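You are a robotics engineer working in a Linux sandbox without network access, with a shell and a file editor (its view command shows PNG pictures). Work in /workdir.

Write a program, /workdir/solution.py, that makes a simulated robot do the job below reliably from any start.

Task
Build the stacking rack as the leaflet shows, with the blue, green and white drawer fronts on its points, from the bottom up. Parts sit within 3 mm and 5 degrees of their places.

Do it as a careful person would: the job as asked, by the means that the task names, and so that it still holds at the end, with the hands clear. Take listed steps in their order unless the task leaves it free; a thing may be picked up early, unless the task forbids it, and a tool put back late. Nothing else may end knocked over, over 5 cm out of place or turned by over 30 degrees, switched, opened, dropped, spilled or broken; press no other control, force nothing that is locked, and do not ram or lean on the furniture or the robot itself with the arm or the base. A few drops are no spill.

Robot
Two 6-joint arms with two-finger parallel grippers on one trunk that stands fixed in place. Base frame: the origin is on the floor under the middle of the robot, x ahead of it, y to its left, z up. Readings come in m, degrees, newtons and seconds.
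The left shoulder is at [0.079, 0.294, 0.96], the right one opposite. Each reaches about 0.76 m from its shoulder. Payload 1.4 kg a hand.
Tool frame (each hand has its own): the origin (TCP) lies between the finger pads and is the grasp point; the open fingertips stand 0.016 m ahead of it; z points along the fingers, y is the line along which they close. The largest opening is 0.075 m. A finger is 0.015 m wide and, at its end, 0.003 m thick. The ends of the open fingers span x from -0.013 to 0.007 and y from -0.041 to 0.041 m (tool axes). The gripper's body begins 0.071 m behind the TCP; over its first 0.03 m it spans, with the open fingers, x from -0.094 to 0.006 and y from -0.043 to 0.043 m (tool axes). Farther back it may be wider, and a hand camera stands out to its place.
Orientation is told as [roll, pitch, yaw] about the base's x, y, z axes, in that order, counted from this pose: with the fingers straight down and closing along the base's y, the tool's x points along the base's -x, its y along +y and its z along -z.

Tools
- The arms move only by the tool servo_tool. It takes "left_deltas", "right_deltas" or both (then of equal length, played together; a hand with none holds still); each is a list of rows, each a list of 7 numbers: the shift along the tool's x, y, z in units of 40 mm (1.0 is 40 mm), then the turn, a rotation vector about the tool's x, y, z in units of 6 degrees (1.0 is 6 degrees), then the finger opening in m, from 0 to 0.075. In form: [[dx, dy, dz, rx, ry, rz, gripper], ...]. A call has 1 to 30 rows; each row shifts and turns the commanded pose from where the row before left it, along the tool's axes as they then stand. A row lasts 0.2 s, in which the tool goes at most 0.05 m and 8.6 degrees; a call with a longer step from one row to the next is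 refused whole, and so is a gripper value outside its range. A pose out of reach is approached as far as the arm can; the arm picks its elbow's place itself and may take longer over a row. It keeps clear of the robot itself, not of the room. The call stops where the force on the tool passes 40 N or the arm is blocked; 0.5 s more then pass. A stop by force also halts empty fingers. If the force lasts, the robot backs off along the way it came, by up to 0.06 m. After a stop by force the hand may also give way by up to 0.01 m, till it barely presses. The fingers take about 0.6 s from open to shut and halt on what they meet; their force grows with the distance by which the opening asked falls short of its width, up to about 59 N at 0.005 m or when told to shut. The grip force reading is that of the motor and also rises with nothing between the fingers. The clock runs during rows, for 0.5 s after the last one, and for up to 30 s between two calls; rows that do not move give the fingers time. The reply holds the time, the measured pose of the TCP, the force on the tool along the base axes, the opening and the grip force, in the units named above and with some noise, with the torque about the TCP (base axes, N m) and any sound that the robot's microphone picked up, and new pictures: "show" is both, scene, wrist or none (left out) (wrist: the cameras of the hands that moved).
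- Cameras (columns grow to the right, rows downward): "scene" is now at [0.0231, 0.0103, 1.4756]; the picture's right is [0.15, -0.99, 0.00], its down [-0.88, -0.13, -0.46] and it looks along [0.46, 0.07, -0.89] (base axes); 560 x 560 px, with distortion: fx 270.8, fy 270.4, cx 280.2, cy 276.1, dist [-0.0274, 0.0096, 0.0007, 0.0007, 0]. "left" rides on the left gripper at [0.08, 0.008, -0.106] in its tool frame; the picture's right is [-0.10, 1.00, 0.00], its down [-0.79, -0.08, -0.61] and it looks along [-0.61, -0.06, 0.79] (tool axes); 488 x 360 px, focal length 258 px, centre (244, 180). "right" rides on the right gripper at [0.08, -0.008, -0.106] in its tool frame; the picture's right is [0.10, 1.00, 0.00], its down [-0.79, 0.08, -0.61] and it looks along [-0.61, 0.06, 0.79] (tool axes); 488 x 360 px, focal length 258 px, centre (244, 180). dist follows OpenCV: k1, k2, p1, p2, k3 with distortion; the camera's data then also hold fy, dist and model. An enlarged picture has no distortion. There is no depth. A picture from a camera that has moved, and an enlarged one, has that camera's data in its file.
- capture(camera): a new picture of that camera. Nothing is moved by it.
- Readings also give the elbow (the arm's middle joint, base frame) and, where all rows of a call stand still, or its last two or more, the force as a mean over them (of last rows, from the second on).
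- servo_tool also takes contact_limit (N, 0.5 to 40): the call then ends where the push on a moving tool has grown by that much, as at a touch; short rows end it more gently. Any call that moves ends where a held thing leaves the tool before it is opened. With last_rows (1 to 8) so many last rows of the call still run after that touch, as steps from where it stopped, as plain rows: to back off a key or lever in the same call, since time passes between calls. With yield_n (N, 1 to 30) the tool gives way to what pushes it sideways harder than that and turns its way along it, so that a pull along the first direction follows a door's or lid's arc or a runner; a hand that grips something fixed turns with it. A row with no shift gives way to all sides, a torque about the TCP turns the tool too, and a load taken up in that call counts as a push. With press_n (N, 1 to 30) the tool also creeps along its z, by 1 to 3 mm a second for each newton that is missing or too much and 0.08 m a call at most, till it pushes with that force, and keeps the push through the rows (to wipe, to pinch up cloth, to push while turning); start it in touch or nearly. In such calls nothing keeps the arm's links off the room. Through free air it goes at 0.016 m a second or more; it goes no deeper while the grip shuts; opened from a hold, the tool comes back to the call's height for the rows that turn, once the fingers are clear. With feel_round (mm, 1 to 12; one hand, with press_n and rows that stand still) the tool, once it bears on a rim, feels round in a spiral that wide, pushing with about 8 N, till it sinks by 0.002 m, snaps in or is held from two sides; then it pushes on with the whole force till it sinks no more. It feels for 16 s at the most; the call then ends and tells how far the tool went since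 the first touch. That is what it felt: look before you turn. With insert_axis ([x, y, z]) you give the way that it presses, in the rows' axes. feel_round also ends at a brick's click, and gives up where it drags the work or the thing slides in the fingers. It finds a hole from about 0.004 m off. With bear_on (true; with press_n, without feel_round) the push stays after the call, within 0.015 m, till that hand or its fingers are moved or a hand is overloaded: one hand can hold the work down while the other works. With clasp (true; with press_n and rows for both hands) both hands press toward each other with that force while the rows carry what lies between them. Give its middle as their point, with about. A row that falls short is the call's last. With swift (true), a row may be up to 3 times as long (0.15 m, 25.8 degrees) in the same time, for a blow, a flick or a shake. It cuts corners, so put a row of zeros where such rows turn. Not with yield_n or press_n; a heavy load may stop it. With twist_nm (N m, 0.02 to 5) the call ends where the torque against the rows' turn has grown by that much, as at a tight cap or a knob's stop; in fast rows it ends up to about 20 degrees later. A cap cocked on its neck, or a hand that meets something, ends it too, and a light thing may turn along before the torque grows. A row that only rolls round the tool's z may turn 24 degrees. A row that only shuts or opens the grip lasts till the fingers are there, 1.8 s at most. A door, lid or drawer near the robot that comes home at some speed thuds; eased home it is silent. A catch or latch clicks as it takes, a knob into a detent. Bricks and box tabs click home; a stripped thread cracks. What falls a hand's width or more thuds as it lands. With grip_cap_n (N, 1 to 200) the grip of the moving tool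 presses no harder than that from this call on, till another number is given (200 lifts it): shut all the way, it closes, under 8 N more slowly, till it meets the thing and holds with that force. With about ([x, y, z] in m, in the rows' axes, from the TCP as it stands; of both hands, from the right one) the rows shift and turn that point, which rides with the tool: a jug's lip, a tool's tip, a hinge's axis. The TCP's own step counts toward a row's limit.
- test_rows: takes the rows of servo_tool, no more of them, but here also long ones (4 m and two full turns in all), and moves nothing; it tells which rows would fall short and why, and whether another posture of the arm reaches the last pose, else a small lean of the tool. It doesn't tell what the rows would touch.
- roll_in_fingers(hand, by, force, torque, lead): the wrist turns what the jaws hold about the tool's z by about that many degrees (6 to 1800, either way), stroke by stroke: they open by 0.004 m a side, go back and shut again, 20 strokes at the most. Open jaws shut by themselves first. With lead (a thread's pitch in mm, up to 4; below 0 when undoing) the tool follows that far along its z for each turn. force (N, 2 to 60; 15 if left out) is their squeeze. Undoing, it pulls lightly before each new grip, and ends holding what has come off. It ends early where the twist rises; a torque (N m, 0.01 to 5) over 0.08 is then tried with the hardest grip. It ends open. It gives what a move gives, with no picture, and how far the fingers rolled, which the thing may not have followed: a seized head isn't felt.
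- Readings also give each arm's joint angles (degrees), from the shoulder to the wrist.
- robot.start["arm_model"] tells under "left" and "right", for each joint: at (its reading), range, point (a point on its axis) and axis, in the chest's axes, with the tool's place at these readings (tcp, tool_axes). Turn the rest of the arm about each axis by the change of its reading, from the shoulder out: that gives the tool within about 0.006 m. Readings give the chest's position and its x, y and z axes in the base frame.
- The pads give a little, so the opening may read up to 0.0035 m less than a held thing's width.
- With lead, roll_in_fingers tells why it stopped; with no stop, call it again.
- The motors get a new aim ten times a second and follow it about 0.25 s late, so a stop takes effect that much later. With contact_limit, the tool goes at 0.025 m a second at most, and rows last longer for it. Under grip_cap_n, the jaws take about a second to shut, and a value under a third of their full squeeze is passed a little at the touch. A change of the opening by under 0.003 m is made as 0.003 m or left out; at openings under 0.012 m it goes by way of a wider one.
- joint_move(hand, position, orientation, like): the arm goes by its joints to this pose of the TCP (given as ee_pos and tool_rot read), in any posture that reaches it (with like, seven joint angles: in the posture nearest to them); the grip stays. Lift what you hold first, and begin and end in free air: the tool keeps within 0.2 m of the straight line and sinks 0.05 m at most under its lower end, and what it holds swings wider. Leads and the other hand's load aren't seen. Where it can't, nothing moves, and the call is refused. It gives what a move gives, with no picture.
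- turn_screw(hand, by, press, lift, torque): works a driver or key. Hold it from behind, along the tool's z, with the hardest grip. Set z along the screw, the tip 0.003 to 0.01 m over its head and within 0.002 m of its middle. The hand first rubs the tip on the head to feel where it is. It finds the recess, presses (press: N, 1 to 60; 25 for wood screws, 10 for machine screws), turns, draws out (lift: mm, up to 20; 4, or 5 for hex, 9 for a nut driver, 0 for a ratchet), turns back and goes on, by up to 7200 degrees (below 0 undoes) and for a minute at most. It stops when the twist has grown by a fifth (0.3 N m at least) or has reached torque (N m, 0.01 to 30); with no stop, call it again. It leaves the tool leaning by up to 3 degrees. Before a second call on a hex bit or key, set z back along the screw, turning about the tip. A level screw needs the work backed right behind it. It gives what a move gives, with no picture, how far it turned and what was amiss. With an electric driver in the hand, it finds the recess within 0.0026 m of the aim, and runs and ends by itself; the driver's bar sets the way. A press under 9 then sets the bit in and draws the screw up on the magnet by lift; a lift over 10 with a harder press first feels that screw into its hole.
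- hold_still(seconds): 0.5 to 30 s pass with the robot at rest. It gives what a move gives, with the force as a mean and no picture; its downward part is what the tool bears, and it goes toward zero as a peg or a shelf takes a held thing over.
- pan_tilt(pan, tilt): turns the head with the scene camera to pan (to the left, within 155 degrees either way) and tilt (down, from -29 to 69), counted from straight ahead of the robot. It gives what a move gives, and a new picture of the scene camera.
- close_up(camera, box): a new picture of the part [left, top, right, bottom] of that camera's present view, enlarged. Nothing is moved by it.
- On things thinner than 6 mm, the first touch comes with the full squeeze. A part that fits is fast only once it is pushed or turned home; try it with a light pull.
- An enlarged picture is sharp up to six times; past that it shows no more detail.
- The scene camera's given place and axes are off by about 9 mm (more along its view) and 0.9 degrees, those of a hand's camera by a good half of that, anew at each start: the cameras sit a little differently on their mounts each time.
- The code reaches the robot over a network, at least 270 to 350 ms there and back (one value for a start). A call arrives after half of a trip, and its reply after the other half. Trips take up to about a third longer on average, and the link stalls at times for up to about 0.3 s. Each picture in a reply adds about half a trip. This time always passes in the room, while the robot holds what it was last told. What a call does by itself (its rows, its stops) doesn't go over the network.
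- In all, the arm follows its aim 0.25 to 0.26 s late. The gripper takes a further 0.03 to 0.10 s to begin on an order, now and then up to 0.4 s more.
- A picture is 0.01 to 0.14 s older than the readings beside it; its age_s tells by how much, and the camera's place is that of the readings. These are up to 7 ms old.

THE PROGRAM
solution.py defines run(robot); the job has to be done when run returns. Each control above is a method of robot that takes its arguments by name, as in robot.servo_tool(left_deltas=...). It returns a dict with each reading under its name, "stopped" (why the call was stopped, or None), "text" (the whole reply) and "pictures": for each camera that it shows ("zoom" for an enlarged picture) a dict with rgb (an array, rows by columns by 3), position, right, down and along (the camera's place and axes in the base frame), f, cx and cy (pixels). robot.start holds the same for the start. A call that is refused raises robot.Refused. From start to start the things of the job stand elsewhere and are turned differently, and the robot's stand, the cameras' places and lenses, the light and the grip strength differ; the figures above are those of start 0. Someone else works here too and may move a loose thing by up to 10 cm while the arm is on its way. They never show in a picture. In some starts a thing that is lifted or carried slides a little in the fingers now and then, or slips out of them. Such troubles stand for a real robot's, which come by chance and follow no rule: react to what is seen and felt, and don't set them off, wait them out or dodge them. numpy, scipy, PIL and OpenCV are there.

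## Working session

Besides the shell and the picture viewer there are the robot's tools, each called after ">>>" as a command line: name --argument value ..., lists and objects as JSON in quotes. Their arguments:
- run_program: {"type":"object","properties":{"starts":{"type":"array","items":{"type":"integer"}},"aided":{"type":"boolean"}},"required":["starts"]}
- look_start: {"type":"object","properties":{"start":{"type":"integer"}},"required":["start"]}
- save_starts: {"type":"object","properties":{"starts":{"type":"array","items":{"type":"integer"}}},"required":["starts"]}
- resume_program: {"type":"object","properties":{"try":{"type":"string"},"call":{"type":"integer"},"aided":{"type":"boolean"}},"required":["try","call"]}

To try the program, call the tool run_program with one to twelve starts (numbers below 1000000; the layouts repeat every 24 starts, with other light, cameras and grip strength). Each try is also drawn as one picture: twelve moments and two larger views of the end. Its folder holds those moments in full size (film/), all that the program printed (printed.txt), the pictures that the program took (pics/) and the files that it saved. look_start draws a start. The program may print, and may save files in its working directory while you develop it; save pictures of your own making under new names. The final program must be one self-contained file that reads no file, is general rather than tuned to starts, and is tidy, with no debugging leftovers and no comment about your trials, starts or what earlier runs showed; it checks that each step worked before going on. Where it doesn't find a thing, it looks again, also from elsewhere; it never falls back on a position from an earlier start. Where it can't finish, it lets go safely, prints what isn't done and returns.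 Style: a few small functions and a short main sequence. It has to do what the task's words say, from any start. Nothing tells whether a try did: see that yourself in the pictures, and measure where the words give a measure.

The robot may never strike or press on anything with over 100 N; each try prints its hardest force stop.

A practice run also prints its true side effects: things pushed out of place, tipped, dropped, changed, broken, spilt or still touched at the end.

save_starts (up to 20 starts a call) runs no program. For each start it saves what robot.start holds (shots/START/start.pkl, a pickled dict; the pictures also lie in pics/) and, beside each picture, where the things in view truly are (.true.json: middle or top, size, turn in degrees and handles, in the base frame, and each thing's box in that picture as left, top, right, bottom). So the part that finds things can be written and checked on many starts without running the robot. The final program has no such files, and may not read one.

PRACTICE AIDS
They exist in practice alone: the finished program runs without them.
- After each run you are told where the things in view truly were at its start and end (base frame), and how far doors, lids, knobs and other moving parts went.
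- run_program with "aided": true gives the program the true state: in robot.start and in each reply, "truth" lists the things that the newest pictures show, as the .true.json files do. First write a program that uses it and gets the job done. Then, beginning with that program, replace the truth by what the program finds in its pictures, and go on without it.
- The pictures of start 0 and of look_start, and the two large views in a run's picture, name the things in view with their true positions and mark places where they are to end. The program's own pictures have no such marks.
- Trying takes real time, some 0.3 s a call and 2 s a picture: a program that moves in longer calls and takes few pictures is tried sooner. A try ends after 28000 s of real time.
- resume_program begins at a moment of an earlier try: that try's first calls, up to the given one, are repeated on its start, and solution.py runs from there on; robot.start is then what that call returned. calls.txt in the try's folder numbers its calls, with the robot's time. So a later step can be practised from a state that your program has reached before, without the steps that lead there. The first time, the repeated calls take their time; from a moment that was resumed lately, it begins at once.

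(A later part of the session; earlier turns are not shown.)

>>> run_program --starts '[120,121,122,123,124,125,126,127,128,129,130,131]' --aided true

```text
start 120: the program ran to its end; ended at 1496 s after 637 calls; force stops 1, the hardest at 40 N; side effects: none; picture: runs/019_start120/film.png
truly, at the start (base frame, m): rack base middle [0.588, 0.299, 0.764], turned -93.0 degrees; pointed rail middle [0.446, 0.032, 0.751], turned 77.0 degrees; pointed rail middle [0.564, -0.056, 0.751], turned -94.0 degrees; blue slab front middle [0.524, 0.576, 0.761], turned -86.0 degrees; rack post middle [0.37, -0.079, 0.785], turned -122.0 degrees; rack post middle [0.426, -0.054, 0.785], turned -61.0 degrees; rack post middle [0.517, -0.158, 0.785], turned -93.0 degrees; rack post middle [0.627, -0.151, 0.785], turned -101.0 degrees; pointed rail middle [0.486, 0.101, 0.751], turned -90.0 degrees; pointed rail middle [0.446, -0.306, 0.751], turned 77.0 degrees; green slab front middle [0.655, 0.57, 0.761], turned -84.0 degrees; rack post middle [0.404, -0.131, 0.785], turned -107.0 degrees; rack post middle [0.465, -0.166, 0.785], turned -115.0 degrees; rack post middle [0.507, -0.206, 0.785], turned -89.0 degrees; rack post middle [0.653, -0.212, 0.785], turned -54.0 degrees; pointed rail middle [0.765, 0.176, 0.751], turned 44.0 degrees
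truly, at the end (base frame, m): rack base middle [0.503, 0.27, 0.764], turned -142.0 degrees; pointed rail middle [0.57, 0.322, 0.771], turned 38.0 degrees; pointed rail middle [0.571, 0.322, 0.845], turned -142.0 degrees; blue slab front middle [0.502, 0.27, 0.803], turned -142.0 degrees; rack post middle [0.531, 0.373, 0.817], turned 86.0 degrees; rack post middle [0.61, 0.272, 0.891], turned -111.0 degrees; rack post middle [0.475, 0.167, 0.891], turned -56.0 degrees; pointed rail middle [0.436, 0.217, 0.771], turned -142.0 degrees; pointed rail middle [0.571, 0.322, 0.919], turned 38.0 degrees; green slab front middle [0.504, 0.269, 0.877], turned -142.0 degrees; rack post middle [0.476, 0.167, 0.817], turned -108.0 degrees; rack post middle [0.397, 0.268, 0.817], turned 16.0 degrees; rack post middle [0.531, 0.372, 0.891], turned -4.0 degrees; rack post middle [0.396, 0.267, 0.891], turned 3.0 degrees; pointed rail middle [0.436, 0.218, 0.919], turned 38.0 degrees; pointed rail middle [0.436, 0.217, 0.845], turned 38.0 degrees
[285] Trouble: the base is not where it was expected.
[322] Trouble: the base is not where it was expected.
[486] Trouble: the base is not where it was expected.
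[561] Trouble: the left arm was stopped: stopped in row 2 (left hand): the force on the tool passed its limit at 40 N (the readings are from after the stop); the commanded pose is now the measured one.
[587] Trouble: the tie does not sit right.
[595] Trouble: a tie is out of reach.
[601] Trouble: a tie is out of reach.
[607] Trouble: a tie is out of reach.
[613] Trouble: a tie is out of reach.
[619] Trouble: a tie is out of reach.
[625] Trouble: a tie is out of reach.
[631] Trouble: a tie is out of reach.
[637] Trouble: a tie is out of reach.
[637] Giving up: the work makes no headway.
[637] Not fitted: tie, tie.

start 121: the program ran to its end; ended at 617 s after 267 calls; force stops 0; side effects: none; picture: runs/019_start121/film.png
truly, at the start (base frame, m): rack base middle [0.511, 0.203, 0.764], turned -97.0 degrees; pointed rail middle [0.293, -0.057, 0.751], turned 139.0 degrees; pointed rail middle [0.404, -0.068, 0.751], turned -3.0 degrees; blue slab front middle [0.429, 0.494, 0.761], turned -91.0 degrees; rack post middle [0.303, -0.165, 0.785], turned -85.0 degrees; rack post middle [0.386, -0.187, 0.785], turned -84.0 degrees; rack post middle [0.559, -0.199, 0.785], turned -91.0 degrees; rack post middle [0.475, -0.213, 0.785], turned -57.0 degrees; pointed rail middle [0.522, -0.346, 0.751], turned 36.0 degrees; pointed rail middle [0.473, -0.036, 0.751], turned -2.0 degrees; green slab front middle [0.579, 0.534, 0.761], turned -91.0 degrees; rack post middle [0.259, -0.22, 0.785], turned -106.0 degrees; rack post middle [0.314, -0.286, 0.785], turned -72.0 degrees; rack post middle [0.373, -0.289, 0.785], turned -110.0 degrees; rack post middle [0.4, -0.242, 0.785], turned -75.0 degrees; pointed rail middle [0.531, -0.071, 0.751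], turned 175.0 degrees
truly, at the end (base frame, m): rack base middle [0.428, 0.179, 0.764], turned -63.0 degrees; pointed rail middle [0.39, 0.255, 0.771], turned -63.0 degrees; pointed rail middle [0.466, 0.103, 0.771], turned 117.0 degrees; blue slab front middle [0.429, 0.178, 0.803], turned -63.0 degrees; rack post middle [0.368, -0.137, 0.751], turned 95.0 degrees; rack post middle [0.447, 0.283, 0.817], turned 2.0 degrees; rack post middle [0.332, 0.226, 0.817], turned -48.0 degrees; rack post middle [0.41, 0.074, 0.817], turned -41.0 degrees; pointed rail middle [0.522, -0.346, 0.751], turned 36.0 degrees; pointed rail middle [0.473, -0.036, 0.751], turned -2.0 degrees; green slab front middle [0.579, 0.534, 0.761], turned -91.0 degrees; rack post middle [0.524, 0.132, 0.817], turned -18.0 degrees; rack post middle [0.314, -0.286, 0.785], turned -72.0 degrees; rack post middle [0.373, -0.289, 0.785], turned -110.0 degrees; rack post middle [0.4, -0.242, 0.785], turned -75.0 degrees; pointed rail middle [0.531, -0.071, 0.751], turned 175.0 degrees
[118] Trouble: the left arm was stopped: stopped in row 4 (left hand): the held thing left the tool; the commanded pose is now the measured one.
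[207] Trouble: a post is out of reach.
[213] Trouble: a post is out of reach.
[219] Trouble: a post is out of reach.
[225] Trouble: a post is out of reach.
[231] Trouble: a post is out of reach.
[237] Trouble: a post is out of reach.
[243] Trouble: a post is out of reach.
[249] Trouble: a post is out of reach.
[255] Trouble: a post is out of reach.
[261] Trouble: a post is out of reach.
[267] Trouble: a post is out of reach.
[267] Giving up: the work makes no headway.
[267] Not fitted: rail, rail, green front, post, post, post, post, rail, rail, white front, tie, tie.

start 122: the program ran to its end; ended at 961 s after 381 calls; force stops 0; side effects: none; picture: runs/019_start122/film.png
truly, at the start (base frame, m): rack base middle [0.51, 0.265, 0.764], turned -91.0 degrees; pointed rail middle [0.337, -0.011, 0.751], turned -1.0 degrees; pointed rail middle [0.441, 0.049, 0.751], turned 12.0 degrees; blue slab front middle [0.473, 0.554, 0.761], turned -89.0 degrees; rack post middle [0.451, -0.068, 0.785], turned -108.0 degrees; rack post middle [0.376, -0.139, 0.785], turned -107.0 degrees; rack post middle [0.46, -0.132, 0.785], turned -86.0 degrees; rack post middle [0.602, -0.062, 0.785], turned -119.0 degrees; pointed rail middle [0.702, 0.044, 0.751], turned -6.0 degrees; pointed rail middle [0.503, 0.033, 0.751], turned 2.0 degrees; green slab front middle [0.624, 0.575, 0.761], turned -86.0 degrees; rack post middle [0.297, -0.127, 0.785], turned -103.0 degrees; rack post middle [0.426, -0.243, 0.785], turned -69.0 degrees; rack post middle [0.626, -0.135, 0.785], turned -101.0 degrees; rack post middle [0.536, -0.209, 0.785], turned -67.0 degrees; pointed rail middle [0.613, 0.054, 0.751], turned -1.0 degrees
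truly, at the end (base frame, m): rack base middle [0.476, 0.331, 0.764], turned -126.0 degrees; pointed rail middle [0.427, 0.262, 0.771], turned 54.0 degrees; pointed rail middle [0.527, 0.399, 0.845], turned 54.0 degrees; blue slab front middle [0.477, 0.331, 0.803], turned -126.0 degrees; rack post middle [0.475, 0.437, 0.817], turned 66.0 degrees; rack post middle [0.478, 0.224, 0.817], turned -97.0 degrees; rack post middle [0.375, 0.3, 0.817], turned 45.0 degrees; rack post middle [0.579, 0.362, 0.891], turned -121.0 degrees; pointed rail middle [0.702, 0.044, 0.751], turned -6.0 degrees; pointed rail middle [0.527, 0.4, 0.771], turned 54.0 degrees; green slab front middle [0.477, 0.331, 0.877], turned -126.0 degrees; rack post middle [0.475, 0.437, 0.891], turned 92.0 degrees; rack post middle [0.479, 0.224, 0.891], turned -62.0 degrees; rack post middle [0.375, 0.3, 0.891], turned 48.0 degrees; pointed rail middle [0.427, 0.262, 0.845], turned 54.0 degrees; pointed rail middle [0.694, 0.33, 0.751], turned 8.0 degrees
[318] Trouble: the fingers missed the rail.
[327] Trouble: a rail is out of reach.
[333] Trouble: a rail is out of reach.
[339] Trouble: a rail is out of reach.
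[345] Trouble: a rail is out of reach.
[351] Trouble: a rail is out of reach.
[357] Trouble: a rail is out of reach.
[363] Trouble: a rail is out of reach.
[369] Trouble: a rail is out of reach.
[375] Trouble: a rail is out of reach.
[381] Trouble: a rail is out of reach.
[381] Giving up: the work makes no headway.
[381] Not fitted: rail, rail, white front, tie, tie.

start 123: the program ran to its end; ended at 1331 s after 558 calls; force stops 0; side effects: none; picture: runs/019_start123/film.png
truly, at the start (base frame, m): rack base middle [0.495, 0.3, 0.764], turned -90.0 degrees; pointed rail middle [0.356, 0.051, 0.751], turned 19.0 degrees; pointed rail middle [0.286, -0.004, 0.751], turned 1.0 degrees; blue slab front middle [0.479, 0.636, 0.761], turned -87.0 degrees; rack post middle [0.344, -0.107, 0.785], turned -118.0 degrees; rack post middle [0.446, -0.108, 0.785], turned -99.0 degrees; rack post middle [0.509, -0.094, 0.785], turned -107.0 degrees; rack post middle [0.558, -0.102, 0.785], turned -77.0 degrees; pointed rail middle [0.457, 0.013, 0.751], turned 156.0 degrees; pointed rail middle [0.75, 0.241, 0.751], turned -112.0 degrees; green slab front middle [0.62, 0.657, 0.761], turned -101.0 degrees; rack post middle [0.35, -0.172, 0.785], turned -80.0 degrees; rack post middle [0.491, -0.198, 0.785], turned -86.0 degrees; rack post middle [0.618, -0.15, 0.785], turned -67.0 degrees; rack post middle [0.569, -0.163, 0.785], turned -77.0 degrees; pointed rail middle [0.549, 0.037, 0.751], turned 169.0 degrees
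truly, at the end (base frame, m): rack base middle [0.452, 0.338, 0.764], turned -117.0 degrees; pointed rail middle [0.413, 0.262, 0.771], turned 63.0 degrees; pointed rail middle [0.491, 0.414, 0.771], turned 63.0 degrees; blue slab front middle [0.45, 0.339, 0.803], turned -117.0 degrees; rack post middle [0.434, 0.443, 0.817], turned 52.0 degrees; rack post middle [0.356, 0.291, 0.817], turned -106.0 degrees; rack post middle [0.547, 0.385, 0.891], turned -60.0 degrees; pointed rail middle [0.491, 0.414, 0.845], turned -118.0 degrees; pointed rail middle [0.491, 0.414, 0.919], turned -117.0 degrees; green slab front middle [0.452, 0.337, 0.877], turned -117.0 degrees; rack post middle [0.47, 0.233, 0.817], turned -48.0 degrees; rack post middle [0.471, 0.233, 0.891], turned -65.0 degrees; rack post middle [0.356, 0.291, 0.891], turned -17.0 degrees; rack post middle [0.434, 0.443, 0.891], turned 60.0 degrees; pointed rail middle [0.414, 0.262, 0.845], turned -117.0 degrees; pointed rail middle [0.414, 0.262, 0.919], turned -117.0 degrees
[238] Trouble: the green front does not go home.
[421] Trouble: the tie is not where it was expected.
[436] Trouble: the base is not where it was expected.
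[467] Trouble: the base is not where it was expected.
[496] Trouble: a tie is out of reach.
[504] Trouble: a tie is out of reach.
[510] Trouble: a tie is out of reach.
[516] Trouble: a tie is out of reach.
[522] Trouble: a tie is out of reach.
[528] Trouble: a tie is out of reach.
[534] Trouble: a tie is out of reach.
[540] Trouble: a tie is out of reach.
[546] Trouble: a tie is out of reach.
[552] Trouble: a tie is out of reach.
[558] Trouble: a tie is out of reach.
[558] Giving up: the work makes no headway.
[558] Not fitted: tie.

start 124: the program ran to its end; ended at 1002 s after 432 calls; force stops 0; side effects: none; picture: runs/019_start124/film.png
truly, at the start (base frame, m): rack base middle [0.57, 0.265, 0.764], turned 2.0 degrees; pointed rail middle [0.325, 0.021, 0.751], turned 6.0 degrees; pointed rail middle [0.396, 0.04, 0.751], turned 1.0 degrees; blue slab front middle [0.472, 0.659, 0.761], turned -87.0 degrees; rack post middle [0.339, -0.092, 0.785], turned -86.0 degrees; rack post middle [0.407, -0.104, 0.785], turned -94.0 degrees; rack post middle [0.544, 0.013, 0.785], turned -88.0 degrees; rack post middle [0.59, 0.027, 0.785], turned -115.0 degrees; pointed rail middle [0.452, -0.004, 0.751], turned -2.0 degrees; pointed rail middle [0.5, 0.018, 0.751], turned -2.0 degrees; green slab front middle [0.615, 0.641, 0.761], turned -74.0 degrees; rack post middle [0.364, -0.19, 0.785], turned -90.0 degrees; rack post middle [0.41, -0.195, 0.785], turned -115.0 degrees; rack post middle [0.537, -0.095, 0.785], turned -100.0 degrees; rack post middle [0.496, -0.166, 0.785], turned -94.0 degrees; pointed rail middle [0.739, 0.093, 0.751], turned -130.0 degrees
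truly, at the end (base frame, m): rack base middle [0.513, 0.233, 0.764], turned 28.0 degrees; pointed rail middle [0.439, 0.193, 0.771], turned 28.0 degrees; pointed rail middle [0.588, 0.273, 0.771], turned 28.0 degrees; blue slab front middle [0.514, 0.234, 0.803], turned -152.0 degrees; rack post middle [0.618, 0.217, 0.817], turned -46.0 degrees; rack post middle [0.558, 0.33, 0.817], turned 37.0 degrees; rack post middle [0.469, 0.137, 0.817], turned -152.0 degrees; rack post middle [0.619, 0.217, 0.891], turned -131.0 degrees; pointed rail middle [0.439, 0.193, 0.845], turned 29.0 degrees; pointed rail middle [0.588, 0.273, 0.845], turned 28.0 degrees; green slab front middle [0.514, 0.235, 0.877], turned -152.0 degrees; rack post middle [0.408, 0.25, 0.817], turned 12.0 degrees; rack post middle [0.558, 0.331, 0.891], turned 14.0 degrees; rack post middle [0.469, 0.137, 0.891], turned -117.0 degrees; rack post middle [0.409, 0.249, 0.891], turned 25.0 degrees; pointed rail middle [0.589, 0.274, 0.919], turned -152.0 degrees
[288] Trouble: the rail is not where it was expected.
[306] Trouble: the right arm was stopped: stopped in row 6 (right hand): the held thing left the tool; the commanded pose is now the measured one.
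[370] Trouble: the tie does not sit right.
[378] Trouble: a tie is out of reach.
[384] Trouble: a tie is out of reach.
[390] Trouble: a tie is out of reach.
[396] Trouble: a tie is out of reach.
[402] Trouble: a tie is out of reach.
[408] Trouble: a tie is out of reach.
[414] Trouble: a tie is out of reach.
[420] Trouble: a tie is out of reach.
[426] Trouble: a tie is out of reach.
[432] Trouble: a tie is out of reach.
[432] Giving up: the work makes no headway.
[432] Not fitted: tie, tie.

start 125: the program ran to its end; ended at 1405 s after 546 calls; force stops 0; side effects: none; picture: runs/019_start125/film.png
truly, at the start (base frame, m): rack base middle [0.502, 0.299, 0.764], turned -92.0 degrees; pointed rail middle [0.316, 0.012, 0.751], turned 18.0 degrees; pointed rail middle [0.398, 0.024, 0.751], turned -4.0 degrees; blue slab front middle [0.492, 0.664, 0.761], turned -102.0 degrees; rack post middle [0.349, -0.108, 0.785], turned -88.0 degrees; rack post middle [0.481, -0.046, 0.785], turned -100.0 degrees; rack post middle [0.43, -0.092, 0.785], turned -75.0 degrees; rack post middle [0.549, -0.1, 0.785], turned -105.0 degrees; pointed rail middle [0.549, 0.082, 0.751], turned 29.0 degrees; pointed rail middle [0.352, -0.157, 0.751], turned 84.0 degrees; green slab front middle [0.642, 0.654, 0.761], turned -85.0 degrees; rack post middle [0.412, -0.208, 0.785], turned -87.0 degrees; rack post middle [0.487, -0.208, 0.785], turned -86.0 degrees; rack post middle [0.494, -0.118, 0.785], turned -58.0 degrees; rack post middle [0.573, -0.148, 0.785], turned -115.0 degrees; pointed rail middle [0.761, 0.082, 0.751], turned -65.0 degrees
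truly, at the end (base frame, m): rack base middle [0.467, 0.364, 0.764], turned -127.0 degrees; pointed rail middle [0.518, 0.432, 0.771], turned 53.0 degrees; pointed rail middle [0.415, 0.296, 0.771], turned 53.0 degrees; blue slab front middle [0.467, 0.363, 0.803], turned -127.0 degrees; rack post middle [0.467, 0.257, 0.817], turned -105.0 degrees; rack post middle [0.467, 0.471, 0.817], turned 82.0 degrees; rack post middle [0.467, 0.47, 0.891], turned 25.0 degrees; pointed rail middle [0.519, 0.432, 0.845], turned 53.0 degrees; pointed rail middle [0.416, 0.296, 0.845], turned 53.0 degrees; green slab front middle [0.467, 0.364, 0.877], turned -127.0 degrees; rack post middle [0.569, 0.394, 0.891], turned -64.0 degrees; rack post middle [0.467, 0.258, 0.891], turned -93.0 degrees; rack post middle [0.365, 0.335, 0.817], turned 88.0 degrees; rack post middle [0.365, 0.335, 0.891], turned 15.0 degrees; pointed rail middle [0.416, 0.296, 0.919], turned -127.0 degrees; pointed rail middle [0.518, 0.432, 0.919], turned -127.0 degrees
[321] Trouble: the base is not where it was expected.
[390] Trouble: the rail is not where it was expected.
[431] Trouble: the rail is not where it was expected.
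[449] Trouble: the rail is not where it was expected.
[546] The rack is built.

start 126: the program ran to its end; ended at 1308 s after 476 calls; force stops 0; side effects: none; picture: runs/019_start126/film.png
truly, at the start (base frame, m): rack base middle [0.547, 0.224, 0.764], turned -89.0 degrees; pointed rail middle [0.362, 0.011, 0.751], turned -9.0 degrees; pointed rail middle [0.397, -0.354, 0.751], turned 127.0 degrees; blue slab front middle [0.513, 0.502, 0.761], turned -90.0 degrees; rack post middle [0.366, -0.168, 0.785], turned -110.0 degrees; rack post middle [0.551, -0.073, 0.785], turned -117.0 degrees; rack post middle [0.629, -0.059, 0.785], turned -122.0 degrees; rack post middle [0.717, -0.099, 0.785], turned -56.0 degrees; pointed rail middle [0.456, -0.027, 0.751], turned 27.0 degrees; pointed rail middle [0.673, 0.19, 0.751], turned -174.0 degrees; green slab front middle [0.635, 0.485, 0.761], turned -82.0 degrees; rack post middle [0.341, -0.256, 0.785], turned -92.0 degrees; rack post middle [0.483, -0.254, 0.785], turned -104.0 degrees; rack post middle [0.536, -0.207, 0.785], turned -102.0 degrees; rack post middle [0.742, -0.221, 0.785], turned -80.0 degrees; pointed rail middle [0.639, 0.008, 0.751], turned -77.0 degrees
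truly, at the end (base frame, m): rack base middle [0.527, 0.175, 0.764], turned -61.0 degrees; pointed rail middle [0.487, 0.249, 0.771], turned 119.0 degrees; pointed rail middle [0.568, 0.1, 0.845], turned 119.0 degrees; blue slab front middle [0.527, 0.175, 0.803], turned -61.0 degrees; rack post middle [0.625, 0.13, 0.891], turned -65.0 degrees; rack post middle [0.431, 0.218, 0.891], turned -36.0 degrees; pointed rail middle [0.568, 0.1, 0.771], turned 119.0 degrees; pointed rail middle [0.487, 0.249, 0.919], turned -61.0 degrees; green slab front middle [0.529, 0.174, 0.877], turned -61.0 degrees; rack post middle [0.431, 0.219, 0.817], turned -113.0 degrees; rack post middle [0.513, 0.07, 0.891], turned -43.0 degrees; rack post middle [0.512, 0.069, 0.817], turned -99.0 degrees; rack post middle [0.543, 0.28, 0.891], turned -17.0 degrees; pointed rail middle [0.487, 0.249, 0.845], turned -61.0 degrees; pointed rail middle [0.569, 0.1, 0.919], turned -61.0 degrees; white slab front middle [0.527, 0.173, 0.951], turned -62.0 degrees
[139] Trouble: the base is not where it was expected.
[476] The rack is built.

start 127: the program ran to its end; ended at 2812 s after 1005 calls; force stops 0; side effects: none; picture: runs/019_start127/film.png
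truly, at the start (base frame, m): rack base middle [0.498, 0.26, 0.764], turned 88.0 degrees; pointed rail middle [0.313, 0.093, 0.751], turned -5.0 degrees; pointed rail middle [0.375, 0.05, 0.751], turned 2.0 degrees; blue slab front middle [0.472, 0.613, 0.761], turned -91.0 degrees; rack post middle [0.325, -0.106, 0.785], turned -80.0 degrees; rack post middle [0.371, -0.072, 0.785], turned -82.0 degrees; rack post middle [0.482, -0.1, 0.785], turned -104.0 degrees; rack post middle [0.524, -0.096, 0.785], turned -80.0 degrees; pointed rail middle [0.442, 0.04, 0.751], turned 0.0 degrees; pointed rail middle [0.477, -0.228, 0.751], turned 97.0 degrees; green slab front middle [0.591, 0.658, 0.761], turned -89.0 degrees; rack post middle [0.38, -0.15, 0.785], turned -98.0 degrees; rack post middle [0.316, -0.174, 0.785], turned -101.0 degrees; rack post middle [0.592, -0.072, 0.785], turned -103.0 degrees; rack post middle [0.502, -0.161, 0.785], turned -106.0 degrees; pointed rail middle [0.554, 0.059, 0.751], turned -116.0 degrees
truly, at the end (base frame, m): rack base middle [0.467, 0.325, 0.764], turned 54.0 degrees; pointed rail middle [0.518, 0.394, 0.845], turned 54.0 degrees; pointed rail middle [0.417, 0.256, 0.771], turned 54.0 degrees; blue slab front middle [0.466, 0.326, 0.803], turned -126.0 degrees; rack post middle [0.469, 0.218, 0.817], turned -68.0 degrees; rack post middle [0.466, 0.432, 0.817], turned 30.0 degrees; rack post middle [0.57, 0.356, 0.891], turned -125.0 degrees; rack post middle [0.466, 0.432, 0.891], turned 63.0 degrees; pointed rail middle [0.518, 0.394, 0.771], turned 54.0 degrees; pointed rail middle [0.518, 0.394, 0.919], turned 54.0 degrees; green slab front middle [0.471, 0.331, 0.877], turned -126.0 degrees; rack post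 middle [0.366, 0.294, 0.817], turned -82.0 degrees; rack post middle [0.366, 0.294, 0.891], turned 14.0 degrees; rack post middle [0.469, 0.219, 0.891], turned -80.0 degrees; pointed rail middle [0.418, 0.257, 0.845], turned -126.0 degrees; pointed rail middle [0.362, 0.122, 0.751], turned 62.0 degrees
[311] Trouble: the base is not where it was expected.
[405] Trouble: the way leads out of the left arm's reach.
[478] Trouble: the rail does not go home.
[559] Trouble: the rail does not go home.
[638] Trouble: the rail does not go home.
[694] Trouble: the rail does not go home.
[777] Trouble: the rail does not go home.
[833] Trouble: the rail does not go home.
[912] Trouble: the rail does not go home.
[993] Trouble: the rail does not go home.
[995] Trouble: there is no room to put the rail down.
[997] Trouble: there is no room to put the rail down.
[997] Giving up: the work makes no headway.
[1005] Not fitted: rail, white front, tie, tie.

start 128: the program ran to its end; ended at 1248 s after 474 calls; force stops 1, the hardest at 40 N; side effects: dry post on the floor; picture: runs/019_start128/film.png
truly, at the start (base frame, m): rack base middle [0.738, 0.089, 0.764], turned -3.0 degrees; pointed rail middle [0.402, -0.417, 0.751], turned 78.0 degrees; pointed rail middle [0.387, -0.118, 0.751], turned 0.0 degrees; blue slab front middle [0.472, 0.465, 0.761], turned -90.0 degrees; rack post middle [0.333, -0.243, 0.785], turned -114.0 degrees; rack post middle [0.337, -0.162, 0.785], turned -97.0 degrees; rack post middle [0.439, -0.24, 0.785], turned -88.0 degrees; rack post middle [0.498, -0.203, 0.785], turned -71.0 degrees; pointed rail middle [0.487, -0.082, 0.751], turned 7.0 degrees; pointed rail middle [0.523, 0.143, 0.751], turned 173.0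 degrees; green slab front middle [0.598, 0.482, 0.761], turned 100.0 degrees; rack post middle [0.373, -0.321, 0.785], turned -86.0 degrees; rack post middle [0.296, -0.289, 0.785], turned -90.0 degrees; rack post middle [0.539, -0.195, 0.785], turned -85.0 degrees; rack post middle [0.544, -0.351, 0.785], turned -76.0 degrees; pointed rail middle [0.785, -0.159, 0.751], turned 49.0 degrees
truly, at the end (base frame, m): rack base middle [0.543, 0.212, 0.764], turned -60.0 degrees; pointed rail middle [0.402, -0.417, 0.751], turned 78.0 degrees; pointed rail middle [0.586, 0.138, 0.845], turned 120.0 degrees; blue slab front middle [0.542, 0.21, 0.803], turned -60.0 degrees; rack post middle [0.53, 0.106, 0.817], turned -160.0 degrees; rack post middle [0.445, 0.253, 0.817], turned -119.0 degrees; pointed rail middle [0.501, 0.285, 0.771], turned 120.0 degrees; pointed rail middle [0.586, 0.138, 0.771], turned -60.0 degrees; green slab front middle [0.544, 0.212, 0.877], turned 120.0 degrees; rack post middle [0.556, 0.317, 0.891], turned 110.0 degrees; rack post middle [0.642, 0.17, 0.891], turned 42.0 degrees; rack post middle [0.53, 0.106, 0.891], turned -58.0 degrees; pointed rail middle [0.785, -0.159, 0.751], turned 49.0 degrees; pointed rail middle [0.501, 0.285, 0.845], turned 120.0 degrees; white slab front middle [0.34, 0.418, 0.761], turned -98.0 degrees; tie bar middle [0.312, 0.165, 0.746], turned -88.0 degrees
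[51] Trouble: the rail does not go home.
[126] Trouble: the rail is not where it was expected.
[218] Trouble: the post is not where it was expected.
[276] Trouble: the left arm was stopped: stopped in row 9 (left hand): the force on the tool passed its limit at 40 N (the readings are from after the stop); the commanded pose is now the measured one.
[332] Trouble: the base is not where it was expected.
[352] Trouble: the base is not where it was expected.
[356] Trouble: the left arm was stopped: stopped in row 25 (left hand): the held thing left the tool; the commanded pose is now the measured one.
[373] Trouble: the base is not where it was expected.
[424] Trouble: the base is not where it was expected.
[459] Trouble: the left arm was stopped: stopped in row 5 (left hand): the held thing left the tool; the commanded pose is now the measured one.
solution.py:378: RuntimeWarning: divide by zero encountered in divide
  mix = np.array([[1, 1, 1], [3, 0, -3], [-2, 4, -2]], np.float32) / (3 * np.median(self.rgb[::4, ::4]))
solution.py:378: RuntimeWarning: invalid value encountered in divide
  mix = np.array([[1, 1, 1], [3, 0, -3], [-2, 4, -2]], np.float32) / (3 * np.median(self.rgb[::4, ::4]))
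[474] Not fitted: post, rail, rail, white front, tie, tie.
[474] CRASH tion_base_impl.py", line 4866, in _quantile
    slices_having_nans = np.isnan(arr[-1, ...])
                                  ~~~^^^^^^^^^
IndexError: index -1 is out of bounds for axis 0 with size 0

start 129: the program ran to its end; ended at 1662 s after 600 calls; force stops 0; side effects: none; picture: runs/019_start129/film.png
truly, at the start (base frame, m): rack base middle [0.519, 0.113, 0.764], turned -81.0 degrees; pointed rail middle [0.3, -0.081, 0.751], turned 3.0 degrees; pointed rail middle [0.365, -0.046, 0.751], turned 8.0 degrees; blue slab front middle [0.465, 0.417, 0.761], turned -91.0 degrees; rack post middle [0.371, -0.256, 0.785], turned -119.0 degrees; rack post middle [0.415, -0.236, 0.785], turned -79.0 degrees; rack post middle [0.5, -0.143, 0.785], turned -86.0 degrees; rack post middle [0.63, -0.194, 0.785], turned -80.0 degrees; pointed rail middle [0.43, -0.117, 0.751], turned -4.0 degrees; pointed rail middle [0.759, 0.069, 0.751], turned 142.0 degrees; green slab front middle [0.614, 0.417, 0.761], turned -106.0 degrees; rack post middle [0.317, -0.244, 0.785], turned -127.0 degrees; rack post middle [0.469, -0.23, 0.785], turned -114.0 degrees; rack post middle [0.543, -0.226, 0.785], turned -74.0 degrees; rack post middle [0.513, -0.291, 0.785], turned -91.0 degrees; pointed rail middle [0.63, -0.096, 0.751], turned 89.0 degrees
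truly, at the end (base frame, m): rack base middle [0.506, 0.146, 0.764], turned -64.0 degrees; pointed rail middle [0.543, 0.069, 0.771], turned 116.0 degrees; pointed rail middle [0.469, 0.223, 0.771], turned 115.0 degrees; blue slab front middle [0.505, 0.145, 0.803], turned -65.0 degrees; rack post middle [0.6, 0.097, 0.891], turned 115.0 degrees; rack post middle [0.412, 0.196, 0.891], turned -53.0 degrees; pointed rail middle [0.543, 0.069, 0.845], turned 116.0 degrees; pointed rail middle [0.47, 0.223, 0.919], turned 116.0 degrees; green slab front middle [0.507, 0.146, 0.877], turned -64.0 degrees; rack post middle [0.485, 0.042, 0.891], turned -87.0 degrees; rack post middle [0.412, 0.195, 0.817], turned -61.0 degrees; rack post middle [0.485, 0.042, 0.817], turned -60.0 degrees; pointed rail middle [0.469, 0.223, 0.845], turned 115.0 degrees; pointed rail middle [0.543, 0.069, 0.919], turned 116.0 degrees; white slab front middle [0.506, 0.144, 0.951], turned -64.0 degrees; tie bar middle [0.564, 0.174, 0.926], turned 115.0 degrees
[223] Trouble: the base is not where it was expected.
[244] Trouble: the base is not where it was expected.
[264] Trouble: the base is not where it was expected.
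[286] Trouble: the base is not where it was expected.
[335] Trouble: the base is not where it was expected.
[412] Trouble: the rail is not where it was expected.
[439] Trouble: the rail is not where it was expected.
[503] Trouble: the base is not where it was expected.
[544] Trouble: the base is not where it was expected.
[600] The rack is built.

start 130: the program ran to its end; ended at 1565 s after 584 calls; force stops 0; side effects: none; picture: runs/019_start130/film.png
truly, at the start (base frame, m): rack base middle [0.508, 0.174, 0.764], turned -85.0 degrees; pointed rail middle [0.307, -0.048, 0.751], turned 179.0 degrees; pointed rail middle [0.484, -0.426, 0.751], turned -102.0 degrees; blue slab front middle [0.477, 0.497, 0.761], turned -87.0 degrees; rack post middle [0.322, -0.236, 0.785], turned -106.0 degrees; rack post middle [0.393, -0.145, 0.785], turned -54.0 degrees; rack post middle [0.57, -0.193, 0.785], turned -92.0 degrees; rack post middle [0.491, -0.236, 0.785], turned -102.0 degrees; pointed rail middle [0.442, -0.11, 0.751], turned 0.0 degrees; pointed rail middle [0.777, -0.149, 0.751], turned -158.0 degrees; green slab front middle [0.595, 0.493, 0.761], turned -90.0 degrees; rack post middle [0.324, -0.294, 0.785], turned -84.0 degrees; rack post middle [0.517, -0.189, 0.785], turned -73.0 degrees; rack post middle [0.436, -0.268, 0.785], turned -88.0 degrees; rack post middle [0.628, -0.205, 0.785], turned -103.0 degrees; pointed rail middle [0.534, -0.057, 0.751], turned -150.0 degrees
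truly, at the end (base frame, m): rack base middle [0.458, 0.161, 0.764], turned -66.0 degrees; pointed rail middle [0.492, 0.084, 0.771], turned -66.0 degrees; pointed rail middle [0.493, 0.084, 0.845], turned -66.0 degrees; blue slab front middle [0.458, 0.161, 0.803], turned -66.0 degrees; rack post middle [0.365, 0.214, 0.817], turned -66.0 degrees; rack post middle [0.365, 0.214, 0.891], turned -23.0 degrees; pointed rail middle [0.424, 0.239, 0.845], turned 114.0 degrees; pointed rail middle [0.424, 0.24, 0.919], turned -67.0 degrees; green slab front middle [0.459, 0.162, 0.877], turned -66.0 degrees; rack post middle [0.482, 0.265, 0.891], turned 13.0 degrees; rack post middle [0.434, 0.058, 0.891], turned 55.0 degrees; rack post middle [0.434, 0.058, 0.817], turned -22.0 degrees; rack post middle [0.551, 0.109, 0.891], turned 14.0 degrees; pointed rail middle [0.423, 0.239, 0.771], turned -66.0 degrees; pointed rail middle [0.492, 0.084, 0.919], turned -66.0 degrees; white slab front middle [0.458, 0.162, 0.951], turned -67.0 degrees
[22] Trouble: the tie is not where it was expected.
[256] Trouble: the base is not where it was expected.
[320] Trouble: the post does not go home.
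[356] Trouble: the base is not where it was expected.
[437] Trouble: the base is not where it was expected.
[584] The rack is built.

start 131: the program ran to its end; ended at 1103 s after 400 calls; force stops 0; side effects: none; picture: runs/019_start131/film.png
truly, at the start (base frame, m): rack base middle [0.494, 0.189, 0.764], turned 119.0 degrees; pointed rail middle [0.273, -0.015, 0.751], turned -171.0 degrees; pointed rail middle [0.334, -0.06, 0.751], turned 0.0 degrees; blue slab front middle [0.425, 0.543, 0.761], turned -88.0 degrees; rack post middle [0.266, -0.181, 0.785], turned -59.0 degrees; rack post middle [0.377, -0.084, 0.785], turned -83.0 degrees; rack post middle [0.441, -0.101, 0.785], turned -119.0 degrees; rack post middle [0.454, -0.211, 0.785], turned -110.0 degrees; pointed rail middle [0.576, -0.077, 0.751], turned 64.0 degrees; pointed rail middle [0.44, -0.364, 0.751], turned 117.0 degrees; green slab front middle [0.558, 0.475, 0.761], turned -81.0 degrees; rack post middle [0.266, -0.124, 0.785], turned -91.0 degrees; rack post middle [0.358, -0.257, 0.785], turned -68.0 degrees; rack post middle [0.538, -0.19, 0.785], turned -74.0 degrees; rack post middle [0.512, -0.247, 0.785], turned -62.0 degrees; pointed rail middle [0.662, -0.22, 0.751], turned -23.0 degrees
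truly, at the end (base frame, m): rack base middle [0.494, 0.189, 0.764], turned 119.0 degrees; pointed rail middle [0.535, 0.115, 0.771], turned -61.0 degrees; pointed rail middle [0.535, 0.114, 0.845], turned 119.0 degrees; blue slab front middle [0.494, 0.189, 0.803], turned -61.0 degrees; rack post middle [0.397, 0.234, 0.891], turned 157.0 degrees; rack post middle [0.509, 0.295, 0.891], turned 47.0 degrees; pointed rail middle [0.453, 0.264, 0.771], turned 119.0 degrees; pointed rail middle [0.453, 0.264, 0.845], turned 119.0 degrees; green slab front middle [0.494, 0.189, 0.877], turned -61.0 degrees; rack post middle [0.479, 0.084, 0.817], turned 31.0 degrees; rack post middle [0.591, 0.145, 0.891], turned 20.0 degrees; rack post middle [0.397, 0.233, 0.817], turned -104.0 degrees; rack post middle [0.479, 0.084, 0.891], turned -3.0 degrees; pointed rail middle [0.613, -0.225, 0.753], turned 152.0 degrees; pointed rail middle [0.535, 0.115, 0.919], turned -61.0 degrees; white slab front middle [0.288, 0.578, 0.761], turned 88.0 degrees
[67] Trouble: the left arm was stopped: stopped in row 6 (left hand): the held thing left the tool; the commanded pose is now the measured one.
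[158] Trouble: the left arm was stopped: stopped in row 9 (left hand): the held thing left the tool; the commanded pose is now the measured one.
[286] Trouble: the base is not where it was expected.
[363] Trouble: the right arm was stopped: stopped in row 5 (right hand): the held thing left the tool; the commanded pose is now the measured one.
solution.py:378: RuntimeWarning: divide by zero encountered in divide
  mix = np.array([[1, 1, 1], [3, 0, -3], [-2, 4, -2]], np.float32) / (3 * np.median(self.rgb[::4, ::4]))
solution.py:378: RuntimeWarning: invalid value encountered in divide
  mix = np.array([[1, 1, 1], [3, 0, -3], [-2, 4, -2]], np.float32) / (3 * np.median(self.rgb[::4, ::4]))
[400] Not fitted: rail, white front, tie, tie.
[400] CRASH tion_base_impl.py", line 4866, in _quantile
    slices_having_nans = np.isnan(arr[-1, ...])
                                  ~~~^^^^^^^^^
IndexError: index -1 is out of bounds for axis 0 with size 0
```

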